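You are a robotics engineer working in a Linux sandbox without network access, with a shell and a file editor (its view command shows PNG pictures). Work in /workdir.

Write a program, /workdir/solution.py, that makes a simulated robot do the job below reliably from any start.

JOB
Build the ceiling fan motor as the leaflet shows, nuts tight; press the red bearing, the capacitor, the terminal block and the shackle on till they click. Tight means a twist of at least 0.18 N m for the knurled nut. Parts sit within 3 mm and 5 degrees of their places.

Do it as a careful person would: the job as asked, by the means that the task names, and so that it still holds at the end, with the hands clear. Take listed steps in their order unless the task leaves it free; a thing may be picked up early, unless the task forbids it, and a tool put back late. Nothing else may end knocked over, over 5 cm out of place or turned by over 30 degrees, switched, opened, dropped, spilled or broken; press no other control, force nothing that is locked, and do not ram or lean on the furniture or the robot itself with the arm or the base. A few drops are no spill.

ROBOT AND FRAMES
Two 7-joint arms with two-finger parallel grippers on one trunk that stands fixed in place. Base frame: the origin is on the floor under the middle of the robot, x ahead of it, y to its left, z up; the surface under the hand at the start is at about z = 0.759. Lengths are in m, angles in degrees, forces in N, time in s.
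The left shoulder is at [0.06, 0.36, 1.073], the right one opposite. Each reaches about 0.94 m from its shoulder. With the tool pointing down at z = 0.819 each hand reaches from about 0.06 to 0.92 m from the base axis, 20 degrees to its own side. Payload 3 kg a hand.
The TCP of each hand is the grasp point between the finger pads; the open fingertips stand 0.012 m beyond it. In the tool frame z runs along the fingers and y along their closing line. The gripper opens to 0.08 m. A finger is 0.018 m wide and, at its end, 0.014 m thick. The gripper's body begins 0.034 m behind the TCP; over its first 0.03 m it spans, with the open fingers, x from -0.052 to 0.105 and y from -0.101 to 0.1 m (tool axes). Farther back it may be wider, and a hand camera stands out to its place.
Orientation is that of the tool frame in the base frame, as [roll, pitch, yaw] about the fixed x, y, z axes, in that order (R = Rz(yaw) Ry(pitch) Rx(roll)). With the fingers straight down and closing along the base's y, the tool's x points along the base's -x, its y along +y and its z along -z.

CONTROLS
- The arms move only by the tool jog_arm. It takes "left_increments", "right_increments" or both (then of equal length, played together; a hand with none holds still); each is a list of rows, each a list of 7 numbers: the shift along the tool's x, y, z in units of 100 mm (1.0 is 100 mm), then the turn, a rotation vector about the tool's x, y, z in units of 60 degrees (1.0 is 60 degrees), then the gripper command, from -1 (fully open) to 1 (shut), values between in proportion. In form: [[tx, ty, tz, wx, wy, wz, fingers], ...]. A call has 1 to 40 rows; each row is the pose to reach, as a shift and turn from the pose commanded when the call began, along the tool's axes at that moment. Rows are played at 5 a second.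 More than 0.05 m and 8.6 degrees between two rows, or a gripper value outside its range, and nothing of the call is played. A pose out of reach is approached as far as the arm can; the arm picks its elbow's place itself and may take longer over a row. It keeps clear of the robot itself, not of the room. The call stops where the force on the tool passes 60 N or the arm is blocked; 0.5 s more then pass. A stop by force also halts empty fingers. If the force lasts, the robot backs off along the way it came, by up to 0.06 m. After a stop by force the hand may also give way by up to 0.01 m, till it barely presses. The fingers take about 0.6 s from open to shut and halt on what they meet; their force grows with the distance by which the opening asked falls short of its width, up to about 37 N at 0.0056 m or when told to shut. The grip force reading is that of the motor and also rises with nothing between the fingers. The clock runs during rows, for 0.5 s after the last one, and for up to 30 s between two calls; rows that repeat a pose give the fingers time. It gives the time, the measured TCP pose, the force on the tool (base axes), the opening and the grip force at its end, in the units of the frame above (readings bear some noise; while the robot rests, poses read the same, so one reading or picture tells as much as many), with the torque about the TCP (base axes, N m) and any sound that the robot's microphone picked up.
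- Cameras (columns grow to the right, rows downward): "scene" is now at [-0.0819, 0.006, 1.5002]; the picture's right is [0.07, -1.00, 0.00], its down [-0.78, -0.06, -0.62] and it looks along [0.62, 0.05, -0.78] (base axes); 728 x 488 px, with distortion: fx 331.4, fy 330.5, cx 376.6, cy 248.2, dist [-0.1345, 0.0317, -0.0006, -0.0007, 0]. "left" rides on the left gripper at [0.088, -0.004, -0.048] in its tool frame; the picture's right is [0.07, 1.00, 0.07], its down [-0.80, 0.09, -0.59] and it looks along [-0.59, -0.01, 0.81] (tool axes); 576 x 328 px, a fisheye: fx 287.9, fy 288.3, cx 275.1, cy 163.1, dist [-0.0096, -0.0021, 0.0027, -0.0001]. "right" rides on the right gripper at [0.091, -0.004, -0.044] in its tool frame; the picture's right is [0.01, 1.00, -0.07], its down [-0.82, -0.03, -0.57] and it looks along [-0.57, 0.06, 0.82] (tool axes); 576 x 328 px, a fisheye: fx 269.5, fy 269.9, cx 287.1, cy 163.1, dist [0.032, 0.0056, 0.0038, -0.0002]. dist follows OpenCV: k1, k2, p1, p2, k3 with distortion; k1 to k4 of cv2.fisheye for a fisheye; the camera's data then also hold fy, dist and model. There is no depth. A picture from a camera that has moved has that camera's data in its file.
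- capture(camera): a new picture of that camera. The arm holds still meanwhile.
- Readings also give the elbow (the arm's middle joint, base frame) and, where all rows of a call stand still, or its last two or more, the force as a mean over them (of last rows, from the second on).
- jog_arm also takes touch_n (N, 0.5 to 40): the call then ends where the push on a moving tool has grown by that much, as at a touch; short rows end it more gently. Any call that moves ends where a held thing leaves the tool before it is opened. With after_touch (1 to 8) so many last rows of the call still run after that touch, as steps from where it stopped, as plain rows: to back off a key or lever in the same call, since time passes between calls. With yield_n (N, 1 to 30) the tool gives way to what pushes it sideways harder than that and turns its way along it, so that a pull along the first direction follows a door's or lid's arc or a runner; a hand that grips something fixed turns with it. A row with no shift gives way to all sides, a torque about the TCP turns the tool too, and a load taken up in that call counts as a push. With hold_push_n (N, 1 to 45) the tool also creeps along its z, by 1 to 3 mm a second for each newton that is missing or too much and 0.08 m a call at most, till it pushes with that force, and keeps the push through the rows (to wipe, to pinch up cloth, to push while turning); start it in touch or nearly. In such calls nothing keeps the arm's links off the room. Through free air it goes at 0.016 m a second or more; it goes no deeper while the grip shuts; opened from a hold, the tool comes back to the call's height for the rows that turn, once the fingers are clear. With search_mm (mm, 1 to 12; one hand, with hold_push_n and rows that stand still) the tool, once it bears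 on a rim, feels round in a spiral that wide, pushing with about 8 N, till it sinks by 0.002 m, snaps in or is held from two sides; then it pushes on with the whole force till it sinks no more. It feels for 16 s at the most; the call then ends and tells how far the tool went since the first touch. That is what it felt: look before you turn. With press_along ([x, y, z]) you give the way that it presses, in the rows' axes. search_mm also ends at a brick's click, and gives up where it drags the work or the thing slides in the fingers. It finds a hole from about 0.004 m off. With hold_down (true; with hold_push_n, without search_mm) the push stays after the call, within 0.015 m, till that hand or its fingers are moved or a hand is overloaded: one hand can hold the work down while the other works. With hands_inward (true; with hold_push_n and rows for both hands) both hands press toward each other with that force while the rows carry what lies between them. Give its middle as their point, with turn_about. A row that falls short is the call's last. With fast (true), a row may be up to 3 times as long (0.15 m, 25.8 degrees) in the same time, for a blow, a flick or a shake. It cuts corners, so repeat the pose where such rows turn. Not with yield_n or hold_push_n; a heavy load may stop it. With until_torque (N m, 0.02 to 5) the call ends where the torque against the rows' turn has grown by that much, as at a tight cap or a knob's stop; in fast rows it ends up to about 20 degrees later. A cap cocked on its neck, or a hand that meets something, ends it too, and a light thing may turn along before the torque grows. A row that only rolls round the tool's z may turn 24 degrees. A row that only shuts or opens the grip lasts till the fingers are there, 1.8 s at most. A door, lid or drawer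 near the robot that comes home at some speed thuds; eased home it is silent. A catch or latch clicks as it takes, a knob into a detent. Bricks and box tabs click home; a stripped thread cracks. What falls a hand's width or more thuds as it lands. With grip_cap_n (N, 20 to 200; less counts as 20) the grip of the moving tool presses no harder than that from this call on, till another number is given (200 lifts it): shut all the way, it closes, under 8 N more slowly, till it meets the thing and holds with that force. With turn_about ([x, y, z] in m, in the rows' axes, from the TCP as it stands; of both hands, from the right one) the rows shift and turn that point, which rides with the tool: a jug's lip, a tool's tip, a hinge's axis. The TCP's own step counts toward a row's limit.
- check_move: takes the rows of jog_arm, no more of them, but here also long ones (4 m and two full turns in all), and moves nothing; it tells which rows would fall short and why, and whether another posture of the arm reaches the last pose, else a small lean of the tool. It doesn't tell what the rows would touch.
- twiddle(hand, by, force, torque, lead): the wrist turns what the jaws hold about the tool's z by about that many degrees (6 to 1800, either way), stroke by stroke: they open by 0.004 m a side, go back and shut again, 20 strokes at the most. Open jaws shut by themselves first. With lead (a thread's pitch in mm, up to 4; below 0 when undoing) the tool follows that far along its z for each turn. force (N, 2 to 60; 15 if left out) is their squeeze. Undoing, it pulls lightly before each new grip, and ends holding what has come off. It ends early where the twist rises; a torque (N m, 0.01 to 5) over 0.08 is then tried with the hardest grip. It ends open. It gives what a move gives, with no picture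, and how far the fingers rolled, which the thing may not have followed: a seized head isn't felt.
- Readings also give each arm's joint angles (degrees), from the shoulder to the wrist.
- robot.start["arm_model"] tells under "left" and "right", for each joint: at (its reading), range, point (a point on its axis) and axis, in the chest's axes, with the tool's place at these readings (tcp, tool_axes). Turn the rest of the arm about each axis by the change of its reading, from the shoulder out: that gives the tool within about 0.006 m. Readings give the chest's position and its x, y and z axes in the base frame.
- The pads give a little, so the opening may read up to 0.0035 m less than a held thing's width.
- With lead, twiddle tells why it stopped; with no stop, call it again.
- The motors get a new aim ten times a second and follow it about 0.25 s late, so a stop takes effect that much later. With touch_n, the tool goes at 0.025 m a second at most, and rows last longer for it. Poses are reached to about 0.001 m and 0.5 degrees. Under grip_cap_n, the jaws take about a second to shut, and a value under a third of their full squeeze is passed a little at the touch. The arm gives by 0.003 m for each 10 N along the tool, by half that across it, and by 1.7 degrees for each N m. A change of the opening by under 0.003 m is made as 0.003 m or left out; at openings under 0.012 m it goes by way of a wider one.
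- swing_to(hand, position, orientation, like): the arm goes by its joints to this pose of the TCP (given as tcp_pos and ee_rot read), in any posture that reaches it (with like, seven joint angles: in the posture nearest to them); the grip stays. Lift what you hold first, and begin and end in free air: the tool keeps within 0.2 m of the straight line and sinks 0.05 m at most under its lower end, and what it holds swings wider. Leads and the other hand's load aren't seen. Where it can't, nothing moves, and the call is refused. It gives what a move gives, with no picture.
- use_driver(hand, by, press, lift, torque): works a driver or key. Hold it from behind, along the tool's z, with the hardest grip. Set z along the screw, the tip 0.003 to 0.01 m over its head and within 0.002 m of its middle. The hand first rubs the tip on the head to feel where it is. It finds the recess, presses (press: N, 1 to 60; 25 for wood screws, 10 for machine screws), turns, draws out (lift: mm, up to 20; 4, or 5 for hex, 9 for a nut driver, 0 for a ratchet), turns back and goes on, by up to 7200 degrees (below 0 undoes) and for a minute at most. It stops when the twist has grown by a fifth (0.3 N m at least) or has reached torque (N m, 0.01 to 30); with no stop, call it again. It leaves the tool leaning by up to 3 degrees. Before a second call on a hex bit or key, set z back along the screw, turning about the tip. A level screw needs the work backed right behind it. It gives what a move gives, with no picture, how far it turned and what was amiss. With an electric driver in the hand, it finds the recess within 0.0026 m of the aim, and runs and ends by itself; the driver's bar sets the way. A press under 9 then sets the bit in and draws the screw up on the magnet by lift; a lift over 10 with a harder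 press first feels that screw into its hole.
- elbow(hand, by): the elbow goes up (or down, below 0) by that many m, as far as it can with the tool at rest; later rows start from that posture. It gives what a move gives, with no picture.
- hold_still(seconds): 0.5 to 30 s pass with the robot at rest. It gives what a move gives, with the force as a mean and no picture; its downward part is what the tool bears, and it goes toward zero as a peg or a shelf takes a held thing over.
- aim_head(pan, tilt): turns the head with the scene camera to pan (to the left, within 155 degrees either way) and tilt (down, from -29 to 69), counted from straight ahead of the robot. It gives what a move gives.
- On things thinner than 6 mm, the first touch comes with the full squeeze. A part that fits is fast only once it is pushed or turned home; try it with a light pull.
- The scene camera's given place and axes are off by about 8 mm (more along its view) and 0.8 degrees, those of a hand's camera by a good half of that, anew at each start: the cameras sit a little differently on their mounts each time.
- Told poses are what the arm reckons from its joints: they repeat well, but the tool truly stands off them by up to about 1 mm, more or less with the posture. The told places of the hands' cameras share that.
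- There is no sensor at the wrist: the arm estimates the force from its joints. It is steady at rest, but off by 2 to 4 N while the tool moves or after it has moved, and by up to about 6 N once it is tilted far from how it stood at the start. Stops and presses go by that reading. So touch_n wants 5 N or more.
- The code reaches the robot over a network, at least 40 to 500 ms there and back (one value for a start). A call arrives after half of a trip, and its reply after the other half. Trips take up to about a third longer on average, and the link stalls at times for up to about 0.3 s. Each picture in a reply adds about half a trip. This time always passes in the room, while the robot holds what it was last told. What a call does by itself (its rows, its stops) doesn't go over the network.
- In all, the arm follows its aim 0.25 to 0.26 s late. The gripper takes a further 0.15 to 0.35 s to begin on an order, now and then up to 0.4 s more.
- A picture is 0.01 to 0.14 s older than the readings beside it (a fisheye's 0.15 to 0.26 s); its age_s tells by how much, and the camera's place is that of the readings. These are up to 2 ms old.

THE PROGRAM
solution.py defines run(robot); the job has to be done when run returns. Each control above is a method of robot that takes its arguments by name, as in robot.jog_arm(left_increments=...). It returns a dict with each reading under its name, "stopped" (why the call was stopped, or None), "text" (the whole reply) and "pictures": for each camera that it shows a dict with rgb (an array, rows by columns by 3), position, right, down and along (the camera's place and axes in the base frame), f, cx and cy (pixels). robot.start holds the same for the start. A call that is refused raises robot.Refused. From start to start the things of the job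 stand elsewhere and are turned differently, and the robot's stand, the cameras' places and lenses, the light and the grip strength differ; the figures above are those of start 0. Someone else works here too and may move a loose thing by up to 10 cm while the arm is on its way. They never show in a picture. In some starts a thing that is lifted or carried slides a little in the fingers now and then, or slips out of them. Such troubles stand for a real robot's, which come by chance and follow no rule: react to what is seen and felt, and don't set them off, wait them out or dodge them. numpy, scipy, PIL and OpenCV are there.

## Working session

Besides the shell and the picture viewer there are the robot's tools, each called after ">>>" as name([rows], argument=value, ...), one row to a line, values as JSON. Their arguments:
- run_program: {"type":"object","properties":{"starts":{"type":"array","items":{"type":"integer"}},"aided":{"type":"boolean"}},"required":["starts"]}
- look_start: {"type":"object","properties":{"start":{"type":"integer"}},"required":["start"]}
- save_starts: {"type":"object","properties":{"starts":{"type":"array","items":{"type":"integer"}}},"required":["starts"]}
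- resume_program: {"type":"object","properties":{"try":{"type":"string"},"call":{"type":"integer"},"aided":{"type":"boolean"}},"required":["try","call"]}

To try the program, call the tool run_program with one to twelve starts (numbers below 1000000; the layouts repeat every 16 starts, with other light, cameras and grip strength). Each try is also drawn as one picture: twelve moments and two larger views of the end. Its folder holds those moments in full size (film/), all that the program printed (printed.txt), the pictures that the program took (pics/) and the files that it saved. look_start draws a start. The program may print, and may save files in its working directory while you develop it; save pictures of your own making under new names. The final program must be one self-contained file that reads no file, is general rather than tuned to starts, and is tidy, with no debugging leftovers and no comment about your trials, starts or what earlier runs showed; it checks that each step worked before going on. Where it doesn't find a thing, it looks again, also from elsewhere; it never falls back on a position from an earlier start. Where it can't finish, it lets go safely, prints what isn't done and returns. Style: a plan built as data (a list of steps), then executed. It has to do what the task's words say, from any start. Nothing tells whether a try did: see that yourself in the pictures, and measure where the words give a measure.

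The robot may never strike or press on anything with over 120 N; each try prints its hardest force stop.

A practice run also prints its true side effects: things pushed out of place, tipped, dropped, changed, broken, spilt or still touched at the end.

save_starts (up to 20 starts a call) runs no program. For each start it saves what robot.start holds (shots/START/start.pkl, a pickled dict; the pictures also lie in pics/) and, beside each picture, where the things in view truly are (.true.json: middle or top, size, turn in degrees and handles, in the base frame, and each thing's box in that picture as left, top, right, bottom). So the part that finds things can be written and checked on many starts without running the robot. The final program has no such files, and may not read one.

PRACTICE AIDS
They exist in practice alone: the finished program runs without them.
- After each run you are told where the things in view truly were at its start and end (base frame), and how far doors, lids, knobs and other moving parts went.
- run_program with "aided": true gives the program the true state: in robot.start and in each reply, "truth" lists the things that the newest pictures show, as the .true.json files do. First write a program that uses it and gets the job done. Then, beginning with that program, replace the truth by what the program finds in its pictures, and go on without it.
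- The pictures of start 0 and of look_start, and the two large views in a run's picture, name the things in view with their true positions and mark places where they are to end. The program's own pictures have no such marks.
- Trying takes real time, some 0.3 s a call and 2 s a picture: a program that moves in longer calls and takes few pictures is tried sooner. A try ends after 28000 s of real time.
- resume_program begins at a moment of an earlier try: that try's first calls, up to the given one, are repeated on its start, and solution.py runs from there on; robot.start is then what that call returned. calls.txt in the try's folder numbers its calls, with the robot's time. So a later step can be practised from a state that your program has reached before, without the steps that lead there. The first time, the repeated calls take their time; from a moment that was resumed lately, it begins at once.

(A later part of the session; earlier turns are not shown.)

```bash
cd /workdir; cat build.sh d.sh; wc -l src/*; cat src/a_head.py src/b_model.py src/b_parts.py
```

```text
cd /workdir; cat src/a_head.py src/b_model.py src/b_parts.py src/c_picture.py src/d_*.py src/e_arm.py src/[f-m]_*.py > all.py; cat all.py src/dev.py > lib.py; grep -v '# DEV' all.py > final.py
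# usage: d.sh [stop] [run n]   (dev build; with run n prints the call to resume from)
cd /workdir; ./build.sh; cp lib.py solution.py
echo "CONF['stop']=${1:-None}" >> solution.py
if [ -n "$2" ]; then echo "CONF['resume']=('$2',$3)" >> solution.py; grep "==== done $3 " runs/$2/log.txt | cut -c1-60; fi
  118 src/a_head.py
  214 src/b_model.py
   59 src/b_parts.py
   26 src/base0.py
  171 src/c_picture.py
   84 src/d_vision.py
   85 src/d_wide.py
   66 src/dev.py
  203 src/e_arm.py
  198 src/f_bench.py
  107 src/g_grasp.py
  202 src/h_shop.py
  111 src/i_hold.py
  274 src/j_steps.py
   60 src/m_plan.py
   33 src/survey.py
 2011 total
"""Builds the ceiling fan motor in the order of its leaflet.

Both hand cameras are calibrated on the spot. Every part is then found by fitting a
small solid model of it to the pictures, taken with a grasp that clears its neighbours,
stood upright if need be, put in its place by sight and touch, and checked there.

Lengths are in metres and angles in degrees. The bench frame has its origin in the
middle of the lower housing's flange, x pointing away from the robot and z up.
"""
import copy
import itertools
from dataclasses import dataclass, field, replace
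from functools import cached_property, lru_cache

import cv2
import numpy as np
from scipy.ndimage import grey_dilation, maximum_filter
from scipy.optimize import least_squares
from scipy.spatial.transform import Rotation
from scipy.stats import gmean

MM = 1e-3
X, Y, Z = np.eye(3)


class Trouble(Exception):
    """An action did not work; its step may be tried again."""


# ------------------------------------------------------------------------- geometry

def unit(v):
    return v / (np.linalg.norm(v, axis=-1, keepdims=True) + 1e-15)


def turn(axis, degrees):
    """Matrix of a turn about a unit axis."""
    return cv2.Rodrigues(np.asarray(axis, float) * np.radians(degrees))[0]


def turn_vector(rot):
    """Axis times angle of a rotation matrix."""
    return Rotation.from_matrix(rot).as_rotvec(degrees=True)


def angle_between(a, b):
    return np.degrees(np.arctan2(np.linalg.norm(np.cross(a, b)), np.dot(a, b)))


def turn_onto(a, b):
    """The shortest turn that takes direction a to direction b."""
    return turn(unit(np.cross(a, b + 1e-6 * np.array([1, 2, 3]))), angle_between(a, b))


def wrap(angle, period=360.0):
    return (angle + period / 2) % period - period / 2


def heading(v):
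    return np.degrees(np.arctan2(v[1], v[0]))


def spokes(count):
    """Unit vectors spread evenly round the z axis."""
    angles = 2 * np.pi * np.arange(count) / count
    return np.c_[np.cos(angles), np.sin(angles), np.zeros(count)]


class Pose:
    """A rigid transform."""

    def __init__(self, pos=(0, 0, 0), rot=None):
        self.pos = np.array(pos, float)
        self.rot = np.eye(3) if rot is None else np.array(rot, float)

    def __matmul__(self, other):
        return Pose(self.apply(other.pos), self.rot @ other.rot)

    def inverse(self):
        return Pose(-self.pos @ self.rot, self.rot.T)

    def apply(self, points):
        return np.asarray(points) @ self.rot.T + self.pos

    def local(self, points):
        return (np.asarray(points) - self.pos) @ self.rot

    def shifted(self, by):
        return Pose(self.pos + by, self.rot)

    def turned(self, rot, about=(0, 0, 0)):
        """Turned in the outer frame's axes, about a point given in its own."""
        return Pose(self.apply(about) - rot @ self.rot @ about, rot @ self.rot)

    def at_height(self, z):
        return self.shifted((z - self.pos[2]) * Z)

    def offset(self, other):
        """The distance and the angle to another pose."""
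        cosine = ((self.rot * other.rot).sum() - 1) / 2
        return np.linalg.norm(self.pos - other.pos), np.degrees(np.arccos(min(1.0, max(-1.0, cosine))))

    def near(self, other, distance, angle):
        return bool(np.all(np.less_equal(self.offset(other), (distance, angle))))

    @property
    def axis(self):
        return self.rot[:, 2]

    @property
    def tilt(self):
        return angle_between(self.axis, Z)

    @property
    def yaw(self):
        return heading(self.rot[:, 0])


# ------------------------------------------------------------------------- solids

@dataclass(eq=False)
class Solid:
    """A box, or a cylinder along its own z. Paint is seen but takes up no room."""
    pose: Pose
    half: np.ndarray
    round: bool = False
    bore: float = 0.0
    colour: str = ""
    paint: bool = False
    sharp: bool = True

    def moved(self, pose):
        return replace(self, pose=pose @ self.pose)

    def edges(self, spacing):
        """Points on the sharp edges, and the edges' directions there."""
        points, tangents = [], []
        if self.round:
            for radius, z in itertools.product({self.half[0], self.bore} - {0}, {-self.half[2], self.half[2]}):
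                out = spokes(max(12, int(2 * np.pi * radius / spacing)))
                points.append(out * radius + z * Z)
                tangents.append(np.cross(Z, out))
        else:
            for axis, a, b in itertools.product(range(3), (-1, 1), (-1, 1)):
                count = int(2 * self.half[axis] / spacing) if self.half[axis] > 2 * MM else 0
                along = (2 * np.arange(count) + 1) / max(count, 1) - 1
                points.append(np.roll(np.c_[along, np.full(count, a), np.full(count, b)], axis, 1) * self.half)
                tangents.append(np.tile(np.eye(3)[axis], (count, 1)))
        return self.pose.apply(np.vstack(points)), np.vstack(tangents) @ self.pose.rot.T

    def outline(self, eye, spacing):
        """Points on a cylinder's two side lines as seen from eye, and their direction."""
        seen = self.pose.local(eye)
        spread = np.arccos(min(1.0, self.half[0] / (np.hypot(*seen[:2]) + 1e-9)))
        angles = np.arctan2(seen[1], seen[0]) + np.array([-spread, spread])
        count = int(2 * self.half[2] / spacing) if spread > 0.8 else 0
        heights = ((2 * np.arange(count) + 1) / max(count, 1) - 1) * self.half[2]
        sides = np.c_[np.cos(angles), np.sin(angles), np.zeros(2)] * self.half[0]
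        points = (sides[:, None] + heights[:, None] * Z).reshape(-1, 3)
        return self.pose.apply(points), np.tile(self.pose.axis, (len(points), 1))

    def surface(self, spacing, inset=0.0):
        """Points spread over the outer faces, that far from their edges."""
        def spread(low, high):
            if high - low <= 2 * inset:
                return np.array([(low + high) / 2])
            return np.linspace(low + inset, high - inset, int(np.ceil((high - low - 2 * inset) / spacing)) + 1)

        if self.round:
            radius, _, height = self.half
            rings = [(r, z) for r in spread(self.bore, radius) for z in {-height, height}]
            rings += [(radius, z) for z in spread(-height, height) if height]
            return self.pose.apply(np.vstack([spokes(int(2 * np.pi * r / spacing) + 2) * r + z * Z for r, z in rings]))
        faces = []
        for axis in range(3):
            ticks = [(-h, h) if k == axis else spread(-h, h) for k, h in enumerate(self.half)]
            faces.append(np.stack(np.meshgrid(*ticks), -1).reshape(-1, 3))
        return self.pose.apply(np.vstack(faces))

    def distance(self, points):
        """How far points are outside the solid; below zero inside it."""
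        p = self.pose.local(points)
        if self.round:
            radius = np.hypot(p[..., 0], p[..., 1])
            radial = np.maximum(radius - self.half[0], self.bore - radius if self.bore else -1)
            out = np.stack([radial, np.abs(p[..., 2]) - self.half[2]], -1)
        else:
            out = np.abs(p) - self.half
        return np.linalg.norm(np.maximum(out, 0), axis=-1) + np.minimum(out.max(-1), 0)

    def hides(self, points, eye, margin=-0.15 * MM):
        """Which points the solid, grown by margin, hides from eye."""
        start = self.pose.local(points)
        ray = self.pose.local(eye) - start + 1e-12
        half = self.half + margin
        first = 2 if self.round else 0
        one, other = ((side * half - start)[..., first:] / ray[..., first:] for side in (-1, 1))
        enter, leave = np.maximum(np.minimum(one, other).max(-1), 0), np.minimum(np.maximum(one, other).min(-1), 1)
        if not self.round:
            return enter < leave
        a, b, c = ((u[..., :2] * v[..., :2]).sum(-1) for u, v in ((ray, ray), (ray, start), (start, start)))
        root = np.sqrt(np.maximum(b * b - a * (c - half[0] ** 2), 0))
        enter, leave = np.maximum(enter, (-b - root) / a), np.minimum(leave, (-b + root) / a)
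        widest = np.maximum(*(a * t * t + 2 * b * t + c for t in (enter, leave)))
        return (enter < leave) & (widest > (self.bore - margin) ** 2 * bool(self.bore))


def tube(radius, low, high, colour="", bore=0.0, at=(0, 0), **traits):
    """An upright cylinder, given in millimetres."""
    return Solid(Pose(np.array([*at, (low + high) / 2]) * MM), np.array([radius, radius, (high - low) / 2]) * MM,
                 True, bore * MM, colour, **traits)


def roller(radius, low, high, z, colour="", **traits):
    """A cylinder along x, given in millimetres."""
    solid = tube(radius, low, high, colour, **traits)
    solid.pose = Pose(z * MM * Z, turn(Y, 90)) @ solid.pose
    return solid


def disc(radius, z, colour="", **traits):
    """A round mark on a level face, given in millimetres."""
    return tube(radius, z, z, colour, paint=True, **traits)


def box(xs, ys, zs, colour="", **traits):
    """A box between bounds given in millimetres."""
    low, high = np.sort([xs, ys, zs], axis=1).T * MM
    return Solid(Pose((low + high) / 2), (high - low) / 2, colour=colour, **traits)


def thinned(points, most):
    """At most that many of the points, evenly drawn."""
    return points[np.unique((np.arange(most) * 0.618034 % 1 * len(points)).astype(int))] if len(points) > most else points


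@dataclass(eq=False)
class Shape:
    """What a kind of part looks like. Its origin is under its middle, with z up as it is fitted.

    period: the turn about z after which it looks the same (0 if it is round).
    flips: whether it is the same upside down.
    sides: its other directions that may point up while it lies on the bench.
    least: the lowest match with the pictures that counts as seeing it.
    """
    name: str
    solids: list
    period: float = 0.0
    flips: bool = False
    sides: tuple = ()
    least: float = 0.28

    @cached_property
    def body(self):
        return [s for s in self.solids if not s.paint]

    @cached_property
    def skin(self):
        return np.vstack([s.surface(max(4 * MM, s.half[0] / 10)) for s in self.body])

    @cached_property
    def fine_skin(self):
        return np.vstack([s.surface(1.5 * MM) for s in self.body])

    @cached_property
    def height(self):
        return self.skin[:, 2].max()

    @cached_property
    def radius(self):
        return np.linalg.norm(self.skin[:, :2], axis=1).max()

    @cached_property
    def middle(self):
        return self.height / 2 * Z

    @cached_property
    def landmark(self):
        """The middle of its main colour."""
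        return next(iter(self.patches.values()))[:, 2].mean() * Z

    @cached_property
    def spins(self):
        """Turns about z that leave it looking the same."""
        return [Pose(rot=turn(Z, yaw)) for yaw in np.arange(0, 360, self.period or 10)]

    @cached_property
    def spacing(self):
        return np.clip(self.radius / 14, 1.5 * MM, 4 * MM)

    @cached_property
    def sharp_edges(self):
        """Edge points and directions, without those that lie flush in a face or inside the body."""
        kept = []
        for solid in self.solids:
            if solid.sharp:
                points, tangents = solid.edges(self.spacing)
                across = unit(np.cross(tangents, [0.36, 0.48, 0.8]))
                probes = points + 0.2 * MM * np.tensordot(spokes(16)[:, :2], [across, np.cross(tangents, across)], 1)
                filled = np.any([s.distance(probes) < 0 for s in self.body], axis=0).mean(0)
                kept.append(np.c_[points, tangents][filled < (0.6 if solid.paint else 0.4)])
        return np.vstack(kept)

    @cached_property
    def patches(self):
        """Surface points by colour."""
        patches = {}
        for k, solid in enumerate(self.solids):
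            if solid.colour:
                points = solid.surface(1.5 * self.spacing, inset=1.6 * MM)
                for other in self.body:
                    points = points[other.distance(points) > -0.1 * MM]
                for other in self.solids[k + 1:]:
                    points = points[other.distance(points) > 1 * MM]
                patches[solid.colour] = np.vstack([patches.get(solid.colour, np.empty((0, 3))), points])
        return {colour: thinned(points, 90) for colour, points in patches.items()}

    def lying(self, rot, spot):
        """The pose with that orientation in which it rests on a level face, its landmark over spot."""
        return Pose(spot - np.array([*(rot @ self.landmark)[:2], (self.skin @ rot[2]).min()]), rot)

    def seen_from(self, eye):
        """The edges and the coloured points that are not hidden from eye by the part itself."""
        outlines = [np.hstack(s.outline(eye, self.spacing)) for s in self.body if s.round and s.sharp]
        groups = [np.vstack([self.sharp_edges, *outlines]), *self.patches.values()]
        points = np.vstack([g[:, :3] for g in groups])
        hidden = np.any([s.hides(points, eye) for s in self.body], axis=0)
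        hidden = np.split(hidden, np.cumsum([len(g) for g in groups])[:-1])
        edges, *patches = (g[~h] for g, h in zip(groups, hidden))
        return edges, {c: p for c, p in zip(self.patches, patches) if len(p)}


# ------------------------------------------------------------------------- the parts

STUD_CIRCLE = 92.0
STUDS = [STUD_CIRCLE * np.array([x, y]) / np.sqrt(2) for x, y in ((1, -1), (-1, 1), (1, 1), (-1, -1))]


def bearing(colour):
    seals = [disc(14.35, z, colour, bore=10.3) for z in (0, 10)]
    return Shape(f"{colour} bearing", [tube(17.5, 0, 10, bore=7.4), *seals], flips=True, sides=(X,), least=0.33)


HOUSING = Shape("lower housing", period=90, least=0.2, solids=[
    tube(103, -7, 0, "brown", bore=76.5), tube(80, -28, -7, bore=59, sharp=False), disc(59, -7),
    tube(80, -30, -28, sharp=False), tube(23.75, -28, -19.5, "grey", bore=18.1),
    *(tube(3, 0, 24.5, at=stud) for stud in STUDS)])
RED_BEARING, BLUE_BEARING = bearing("red"), bearing("blue")
ROTOR = Shape("rotor ring", [tube(76, 0, 16, bore=64.5), disc(76, 16, "grey", bore=64.5, sharp=False)], flips=True)
STATOR = Shape("stator", least=0.16, sides=(turn(Y, 17) @ Z,), solids=[
    tube(63, 17, 30.5), tube(46, 30.5, 34, "copper", bore=34.5), disc(33, 30.5, "grey", bore=12, sharp=False),
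    tube(7, 0, 117.5), tube(5.7, 117.5, 119.5)])
SPACER = Shape("brass spacer", [tube(11.5, 0, 11, "yellow", bore=7.5)], flips=True, sides=(X,))
COVER = Shape("upper cover", period=90, solids=[
    tube(103, 0, 5.8, "brown", bore=76), disc(79, 5.8), disc(48, 20, "yellow", bore=47.5, sharp=False),
    *(tube(79 - rise, 5.8, 9 + rise, bore=8.3, sharp=False) for rise in (0, 3, 6, 9)),
    tube(23, 22, 36.5, "brown", bore=8.3), tube(21.3, 18, 38, bore=8.3, sharp=False), disc(8.3, 38),
    *(disc(3.6, 5.8, at=stud) for stud in STUDS)])
WASHER = Shape("washer", [tube(9, 0, 2, "red", bore=3.5)], flips=True, least=0.23)
NUT = Shape("nut", sides=(X, -Z), solids=[
    tube(6.6, 0, 11.3), tube(12.6, 11.3, 23), *(disc(12.6, z, "grey", sharp=False) for z in (11.3, 23)),
    *(disc(3, z, "black") for z in (0, 23))])
COLLAR = Shape("collar", [tube(16, 0, 14, "black", bore=7.5)], flips=True, sides=(X,))
CARRIER = Shape("carrier", period=360, solids=[
    box((-53.7, 53.7), (-21, 21), (0, 4), "yellow"), tube(13.3, 4, 20.8, "yellow", bore=7.4),
    tube(17, 4, 10.2, "yellow", bore=14.1, at=(35.3, 0)),
    box((-49.8, -47), (-19.5, 19.5), (4, 10)), box((-27.8, -25), (-19.5, 19.5), (4, 10)),
    box((-47, -27.8), (-19.5, -16.5), (4, 10)), box((-47, -27.8), (16.5, 19.5), (4, 10))])
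BLOCK = Shape("terminal block", period=180, sides=(X, Y, -Z), solids=[
    box((-8.8, 8.8), (-15.7, 15.7), (0, 17.7), "green"),
    *(disc(2.8, 17.7, "yellow", at=(x, y), sharp=False) for x in (-4.5, 4.5) for y in (-10, 0, 10))])
CAPACITOR = Shape("capacitor", least=0.23, sides=(X, -Z), solids=[
    tube(13.5, 0, 46.3, "white"), *(tube(13.5, z, z + 3.2, "blue", paint=True) for z in (13, 35.2)),
    disc(11.6, 46.3, "black")])
SHACKLE = Shape("shackle", period=180, sides=(Y, X, -Z), solids=[
    tube(12, 0, 20), box((-14.5, 14.5), (-12.5, 12.5), (20, 22.5)),
    box((-14.5, -12.5), (-12.5, 12.5), (22.5, 54)), box((12.5, 14.5), (-12.5, 12.5), (22.5, 54)),
    roller(8, -8, 8, 42, "black"), roller(12, -12, -8, 42, "black"), roller(12, 8, 12, 42, "black")])

# What the washers and the stator lie on at first, below their origins.
PROPS = {WASHER: Shape("stick", [box((-17, 17), (-2.5, 2.5), (-8, -0.5))]),
         STATOR: Shape("stator stand", [tube(26, 0, 17, bore=9)])}


def finger_solids(gap):
    """Both fingers at an opening, in the tool frame."""
    inner = gap / 2 / MM
    links = (((-9, 9), (0, 14), (-6, 12)), ((-10, 10), (7, 20), (-15, -6)), ((-11, 11), (9, 26), (-34, -15)))
    return [box(xs, side * (inner + np.array(ys)), zs) for side in (-1, 1) for xs, ys, zs in links]
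```

```bash
cd /workdir; cat src/c_picture.py src/d_vision.py src/d_wide.py
```

```text
# ------------------------------------------------------------------------- pictures

# Hue and its half-width, then the rise and fall of saturation and of relative brightness.
ANY = (-2, -1, 98, 99)
COLOURS = {
    "red": (0, 26, (0.25, 0.4, 2, 3), ANY),
    "brown": (8, 28, (0.2, 0.35, 2, 3), ANY),
    "copper": (25, 24, (0.55, 0.7, 2, 3), ANY),
    "yellow": (45, 32, (0.48, 0.62, 2, 3), ANY),
    "green": (135, 80, (0.15, 0.3, 2, 3), ANY),
    "blue": (222, 50, (0.15, 0.3, 2, 3), ANY),
    "white": (0, 999, (-2, -1, 0.16, 0.3), (0.7, 1.1, 98, 99)),
    "grey": (0, 999, (-2, -1, 0.12, 0.25), (0.45, 0.85, 98, 99)),
    "black": (0, 999, (-2, -1, 0.35, 0.6), (-2, -1, 0.5, 0.8)),
}


def sample(image, pixels):
    """An image's values at pixels of any array shape; zero outside it."""
    flat = np.asarray(pixels, np.float32).reshape(-1, 2)
    padded = np.resize(flat, (len(flat) // 256 + 1, 256, 2))
    values = cv2.remap(image, padded, None, cv2.INTER_LINEAR).reshape(-1, *image.shape[2:])
    return values[:len(flat)].reshape(*np.shape(pixels)[:-1], *image.shape[2:])


class Picture:
    """A hand camera's picture, with the camera's and the tool's pose."""

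    def __init__(self, data, mount_error, tool, gap):
        self.rgb = np.ascontiguousarray(data["rgb"], dtype=np.uint8)
        axes = np.column_stack([data["right"], data["down"], data["along"]])
        self.told = Pose(data["position"], Rotation.from_matrix(axes).as_matrix())
        self.pose = self.told @ mount_error
        self.focal = np.array([data["f"], data.get("fy", data["f"])])
        self.centre = np.array([data["cx"], data["cy"]])
        self.dist = np.asarray(data["dist"], float)
        self.tool = tool
        self._likeness = {}
        self.fingers = [s.moved(tool) for s in finger_solids(gap)]
        face = grid([9.5 * MM], np.outer((-1, 1), gap / 2 + np.array([14, 16]) * MM).ravel(), np.array([-14, -12]) * MM)
        self.finger_tint = unit(np.median(sample(self.rgb, self.project(tool.apply(face.reshape(-1, 3)))), axis=0) + 1)
        self.white = self.finger_tint

    def in_tool_frame(self):
        """The same picture, with the tool frame in place of the base frame."""
        twin, back = copy.copy(self), self.tool.inverse()
        twin.pose, twin.fingers = back @ self.pose, [finger.moved(back) for finger in self.fingers]
        return twin

    def _stretch(self, angle):
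        a, k = angle * angle, self.dist
        return 1 + a * (k[0] + a * (k[1] + a * (k[2] + a * k[3])))

    def project(self, points):
        """Pixels of base-frame points, by the fisheye model."""
        c = self.pose.local(points)
        radius = np.hypot(c[..., 0], c[..., 1]) + 1e-12
        angle = np.minimum(np.arctan2(radius, c[..., 2]), 1.6)
        return c[..., :2] * (angle * self._stretch(angle) / radius)[..., None] * self.focal + self.centre

    def bearings(self, pixels):
        """Unit directions of pixels, in the camera's axes."""
        flat = (np.asarray(pixels, float) - self.centre) / self.focal
        radius = angle = np.linalg.norm(flat, axis=-1, keepdims=True) + 1e-12
        for _ in range(10):
            angle = radius / self._stretch(np.minimum(angle, 1.4))
        return np.concatenate([flat / radius * np.sin(angle), np.cos(angle)], -1)

    def shows(self, pixels):
        """Which pixels lie inside the picture."""
        return sample(self.inside, pixels) > 0.99

    def sees(self, points, blockers=()):
        """Which points lie inside the picture, hidden neither by a finger nor by a blocker."""
        seen = self.shows(self.project(points))
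        for solid in self.fingers:
            seen &= ~solid.hides(points, self.pose.pos, 1 * MM)
        for solid in blockers:
            seen &= ~solid.hides(points, self.pose.pos, -0.8 * MM)
        return seen

    def edge_pixels(self, points, tangents):
        """Pixels of edge points, and the edges' unit normals in the picture."""
        pixels = self.project(points)
        along = unit(self.project(points + 0.1 * MM * tangents) - pixels)
        return pixels, along[..., ::-1] * (1, -1)

    @cached_property
    def inside(self):
        rows, columns = np.indices(self.rgb.shape[:2])
        off_axis = np.hypot(columns - self.centre[0], rows - self.centre[1]) / self.focal[0]
        return np.pad(off_axis[3:-3, 3:-3] < 1.05, 3).astype(np.float32)

    @cached_property
    def slopes(self):
        """Products of the colour gradients (xx, yy, xy), in units of the picture's grain."""
        smooth = cv2.GaussianBlur(np.log(self.rgb.astype(np.float32) + 25), (0, 0), 0.7)
        gx, gy = cv2.Scharr(smooth, -1, 1, 0, scale=1 / 32), cv2.Scharr(smooth, -1, 0, 1, scale=1 / 32)
        slopes = np.dstack([(gx * gx).sum(2), (gy * gy).sum(2), (gx * gy).sum(2)])
        return slopes / np.float32(5 * np.median(slopes[::3, ::3, 0] + slopes[::3, ::3, 1]) + 1e-3)

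    @cached_property
    def grain(self):
        """Edge direction as a doubled-angle vector whose length nears 1 on a clear edge."""
        xx, yy, xy = cv2.split(self.slopes)
        return cv2.GaussianBlur(np.dstack([xx - yy, 2 * xy]) / (xx + yy + 1)[..., None], (0, 0), 0.7)

    @cached_property
    def corners(self):
        """How much edge there is round each pixel that does not run one way."""
        amount, x, y = cv2.split(cv2.GaussianBlur(np.dstack([np.linalg.norm(self.grain, axis=2), self.grain]), (0, 0), 9))
        return amount - np.hypot(x, y)

    @cached_property
    def tones(self):
        """Hue, saturation, and brightness against the picture's mean."""
        balanced = cv2.GaussianBlur(self.rgb / np.float32(self.white), (0, 0), 0.7)
        hue, saturation, value = cv2.split(cv2.cvtColor(balanced, cv2.COLOR_RGB2HSV))
        return hue, saturation, value / np.float32(value.mean())

    def likeness(self, colour, pixels):
        """How well pixels match a named colour, from 0 to 1."""
        if colour not in self._likeness:
            hue, saturation, value = self.tones
            middle, width, saturations, values = COLOURS[colour]
            match = np.clip(2 - 2 * np.abs(wrap(hue - middle)) / width, 0, 1)
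            match = match * np.interp(saturation, saturations, (0, 1, 1, 0)) * np.interp(value, values, (0, 1, 1, 0))
            self._likeness[colour] = match.astype(np.float32)
        return sample(self._likeness[colour], pixels)


def find_mount_error(pictures):
    """The pose of a camera relative to its told pose, from features seen in several pictures."""
    sift, matcher = cv2.SIFT_create(900, contrastThreshold=0.015), cv2.BFMatcher()
    features = []
    for picture in pictures:
        points, codes = sift.detectAndCompute(cv2.cvtColor(picture.rgb, cv2.COLOR_RGB2GRAY), None)
        features.append((picture.bearings(np.array([p.pt for p in points]) - 0.25), codes))
    index, bearings = [], []
    for i, j in itertools.combinations(range(len(pictures)), 2):
        for best, second in matcher.knnMatch(features[i][1], features[j][1], k=2):
            a, b = features[i][0][best.queryIdx], features[j][0][best.trainIdx]
            rides_along = np.linalg.norm(a - b) < 0.01
            if best.distance < 0.75 * second.distance and not rides_along:
                index.append((i, j))
                bearings.append((a, b))
    index, bearings = np.array(index), np.array(bearings)
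    rots = np.array([p.told.rot for p in pictures])[index]
    places = np.array([p.told.pos for p in pictures])[index]

    def as_pose(x):
        return Pose(x[:3], cv2.Rodrigues(x[3:])[0])

    def misses(x):
        """How far the two rays of each match pass each other, in about pixels."""
        error = as_pose(x)
        rays = np.einsum("nkij,nkj->nki", rots, bearings @ error.rot.T)
        base = np.diff(places + rots @ error.pos, axis=1)
        scale = np.sqrt((np.cross(rays, base) ** 2).sum((1, 2)))
        return (np.cross(rays[:, 0], rays[:, 1]) * base[:, 0]).sum(1) / scale * pictures[0].focal[0]

    x = np.zeros(6)
    for limit, softness in ((20, 3), (4, 0.7), (1.2, 0.3)):
        good = np.abs(misses(x)) < limit
        x = least_squares(lambda v: misses(v)[good], x, loss="cauchy", f_scale=softness, x_scale=0.01).x
    log("calibration", good.sum(), len(good), np.median(np.abs(misses(x)[good])), x[:3], np.degrees(x[3:]) * MM)  # DEV
    if good.sum() < 100 or np.linalg.norm(x[:3]) > 25 * MM:
        raise Trouble("too few features to calibrate the camera")
    return as_pose(x)


# ------------------------------------------------------------------------- finding parts

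FREE, LEVEL, SLIDE, PINCHED = (0, 1, 2, 3, 4, 5), (0, 1, 2, 5), (0, 1, 5), (0, 2, 4)  # of 3 shifts and 3 turns
COARSE, FINE = (5, 4, 3, 2, 2, 1.5), (2, 1.5, 1.5)  # how far edges are sought in each round, in pixels


def grid(*ticks):
    return np.stack(np.meshgrid(*ticks, indexing="ij"), -1)


def edge_match(picture, pixels, normals):
    """How clearly the picture has an edge with that normal at each pixel, up to 1."""
    grain = sample(picture.grain, pixels)
    nx, ny = normals[..., 0], normals[..., 1]
    return grain[..., 0] * (nx * nx - ny * ny) + grain[..., 1] * 2 * nx * ny


def match(shape, pose, pictures, shifts=np.zeros((1, 3)), blockers=()):
    """How well the pictures show the shape at a pose, up to 1, for each of some small shifts."""
    total, weight = np.zeros(len(shifts)), 0.0
    middle = pose.apply(shape.middle)
    for picture in pictures:
        edges, patches = shape.seen_from(pose.local(picture.pose.pos))
        groups = [thinned(edges, 140), *(thinned(p, 24) for p in patches.values())]
        seen = picture.sees(pose.apply(np.vstack([g[:, :3] for g in groups])), blockers)
        seen = np.split(seen, np.cumsum([len(g) for g in groups])[:-1])
        share = seen[0].mean()
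        if share < 0.2:
            continue
        edges, *points = (g[s] for g, s in zip(groups, seen))
        slide = (picture.project(middle + shifts) - picture.project(middle))[:, None]
        pixels, normals = picture.edge_pixels(pose.apply(edges[:, :3]), edges[:, 3:] @ pose.rot.T)
        outline = edge_match(picture, pixels + slide, normals).mean(1)
        tints = [picture.likeness(colour, picture.project(pose.apply(p)) + slide).mean(1)
                 for colour, p in zip(patches, points) if len(p)]
        total += share * np.maximum(outline, 0) * (0.2 + 0.8 * np.mean(np.sqrt(tints), axis=0) ** 2 if tints else 0.5)
        weight += share
    return total / max(weight, 0.4 + 0.25 * len(pictures))


def find_edges(picture, pixels, normals, reach):
    """How far along each normal the nearest clear edge lies, in pixels, and how much it counts."""
    steps = np.arange(-np.ceil(2 * reach) - 1, np.ceil(2 * reach) + 2) / 2
    slopes = sample(picture.slopes, pixels[:, None] + normals[:, None] * steps[:, None])
    nx, ny = normals[:, :1], normals[:, 1:]
    power = np.maximum(slopes[..., 0] * nx * nx + slopes[..., 1] * ny * ny + 2 * slopes[..., 2] * nx * ny, 0)
    clarity = (power / (slopes[..., 0] + slopes[..., 1] + 1))[:, 1:-1] ** 2
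    before, here, after = (np.sqrt(power[:, k:len(steps) - 2 + k]) for k in range(3))
    peaks = (here >= before) & (here > after)
    best = np.arange(len(pixels)), np.argmax(peaks * clarity * here ** 0.3 * np.exp(-(steps[1:-1] / reach) ** 2), 1)
    between = (before - after)[best] / np.minimum((before - 2 * here + after)[best], -1e-6) / 4
    return steps[1:-1][best[1]] + np.clip(between, -0.25, 0.25), (peaks * clarity)[best]


def fit(shape, pose, pictures, freedom=FREE, reaches=COARSE, blockers=()):
    """The pose nearby at which the shape's edges lie best on those in the pictures."""
    freedom = list(freedom)
    for reach in reaches:
        middle, rows, misses, weights = pose.apply(shape.middle), [], [], []
        for picture in pictures:
            edges = shape.seen_from(pose.local(picture.pose.pos))[0]
            edges = edges[picture.sees(pose.apply(edges[:, :3]), blockers)]
            if len(edges) < 8:
                continue
            points = pose.apply(edges[:, :3])
            pixels, normals = picture.edge_pixels(points, edges[:, 3:] @ pose.rot.T)
            miss, weight = find_edges(picture, pixels, normals, reach)
            moved = picture.project(points[:, None] + MM * np.eye(3)) - pixels[:, None]
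            pull = (moved * normals[:, None]).sum(2)
            rows.append(np.c_[pull, np.cross(points - middle, pull) / shape.radius])
            misses.append(miss)
            weights.append(weight)
        if not rows:
            break
        rows, misses, weights = np.vstack(rows)[:, freedom], np.concatenate(misses), np.concatenate(weights)
        step = np.zeros(6)
        for _ in range(4):
            weighted = rows.T * weights / (1 + ((misses - rows @ step[freedom]) / (0.35 * reach)) ** 2)
            step[freedom] = np.linalg.solve(weighted @ rows + 0.3 * np.eye(len(freedom)), weighted @ misses)
        rot = cv2.Rodrigues(step[3:] * MM / shape.radius)[0] @ pose.rot
        pose = Pose(middle + step[:3] * MM - rot @ shape.middle, rot)
    return pose


def likely_spots(shape, pictures, cells, count, allowed=True):
    """The cells of a level grid whose colours and corners most suggest that the shape lies there."""
    pitch = np.linalg.norm((cells[0, 1] - cells[0, 0])[:2])
    best = np.zeros(cells.shape[:2], np.float32)
    for up in (Z, *shape.sides):
        pose = shape.lying(turn_onto(up, Z), np.zeros(3))
        scores, corners = [], []
        for colour, points in shape.seen_from(pose.local(Z))[1].items():
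            points = pose.apply(points)
            views = [(picture, picture.project(cells + points[:, 2].mean() * Z)) for picture in pictures]
            shown = np.array([picture.shows(pixels) for picture, pixels in views])
            shares = shown / np.maximum(shown.sum(0), 1.5)
            likeness = (shares * [picture.likeness(colour, pixels) for picture, pixels in views]).sum(0)
            corners.append((shares * [sample(picture.corners, pixels) for picture, pixels in views]).sum(0))
            radii = np.linalg.norm(points[:, :2], axis=1) / pitch
            inside, around = (cv2.filter2D(likeness, -1, rings(r)) for r in (radii, radii.max() + np.arange(3, 7)))
            scores.append(np.maximum(inside - 0.8 * around, 0) + 0.002)
        if scores:
            small = shape.radius < 30 * MM
            best = np.maximum(best, gmean(scores) * (np.interp(corners[0], (0.12, 0.3), (0, 1)) if small else 1))
    best *= allowed
    peaks = (best == maximum_filter(best, int(1.5 * shape.radius / pitch))) & (best > 0.02)
    return cells[peaks][np.argsort(-best[peaks])[:count]]


def rings(radii):
    """A filter kernel that averages over circles of those radii."""
    size = int(radii.max()) + 1
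    points = np.multiply.outer(radii, spokes(8 * size)).reshape(-1, 3)
    kernel = np.histogram2d(points[:, 0], points[:, 1], np.arange(-size - 0.5, size + 1))[0]
    return kernel / kernel.sum()


def closest_views(pictures, point, count=3):
    showing = [picture for picture in pictures if picture.sees(point[None])[0]]
    return sorted(showing, key=lambda picture: np.linalg.norm(picture.pose.pos - point))[:count]


def steady(shape, pose, pictures, floors=(), blockers=()):
    """Fits a pose, keeping it level, and on one of the floors, where it nearly is so."""
    pose = fit(shape, pose, pictures, blockers=blockers)
    ups = [Z, -Z, *((X, -X, Y, -Y) if shape.period else [unit(pose.rot[2] * (1, 1, 0))])]
    up = max((pose.rot @ up for up in ups), key=lambda v: v[2])
    if angle_between(up, Z) > np.degrees(1.5 * MM / shape.radius):
        return pose
    pose = pose.turned(turn_onto(up, Z), about=shape.middle)
    pose = fit(shape, pose, pictures, LEVEL, FINE, blockers)
    for floor in floors:
        drop = pose.apply(shape.skin)[:, 2].min() - floor
        if abs(drop) < 1.2 * MM:
            return fit(shape, pose.shifted(-drop * Z), pictures, SLIDE, FINE, blockers)
    return pose


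def recognise(shape, spot, pictures, floors, blockers=()):
    """The score and pose of the likeliest way that the shape lies near a spot."""
    pictures = closest_views(pictures, spot)

    def ranked(poses, shifts):
        scores = [match(shape, pose, pictures, shifts) for pose in poses]
        found = [(s.max(), pose.shifted(shifts[s.argmax()])) for s, pose in zip(scores, poses)]
        return [pose for _, pose in sorted(found, key=lambda f: -f[0])]

    poses = []
    for up in (Z, *shape.sides):
        span = shape.period if abs(up[2]) == 1 else 180 if shape.flips else 360
        for yaw in np.arange(0, max(span, 1), min(15, np.degrees(5 * MM / shape.radius))):
            poses.append(shape.lying(turn(Z, yaw) @ turn_onto(up, Z), spot))
    wide, near = np.arange(-10, 11, 2) * MM, np.arange(-4.5, 5, 1.5) * MM
    poses = ranked(poses, grid(wide, wide, np.array(floors) - spot[2]).reshape(-1, 3))[:3]
    leaning = [pose.turned(turn(axis, min(22, np.degrees(8 * MM / shape.radius))), about=shape.middle)
               for pose in poses[:2] for axis in spokes(8)]
    poses += ranked(leaning, grid(near, near, 2 * near[2:5]).reshape(-1, 3))[:2]
    poses = [steady(shape, pose, pictures, floors) for pose in poses]
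    return max(((match(shape, pose, pictures, blockers=blockers)[0], pose) for pose in poses), key=lambda f: f[0])


def reconsider(shape, pose, pictures, floors, blockers=()):
    """The score and pose of a part that is known roughly, with all other ways it could lie there tried again."""
    spot = np.array([*pose.apply(shape.landmark)[:2], pose.apply(shape.skin)[:, 2].min()])
    pose = steady(shape, pose, pictures, floors, blockers)
    return max((match(shape, pose, pictures, blockers=blockers)[0], pose),
               recognise(shape, spot, pictures, floors, blockers), key=lambda f: f[0])
```

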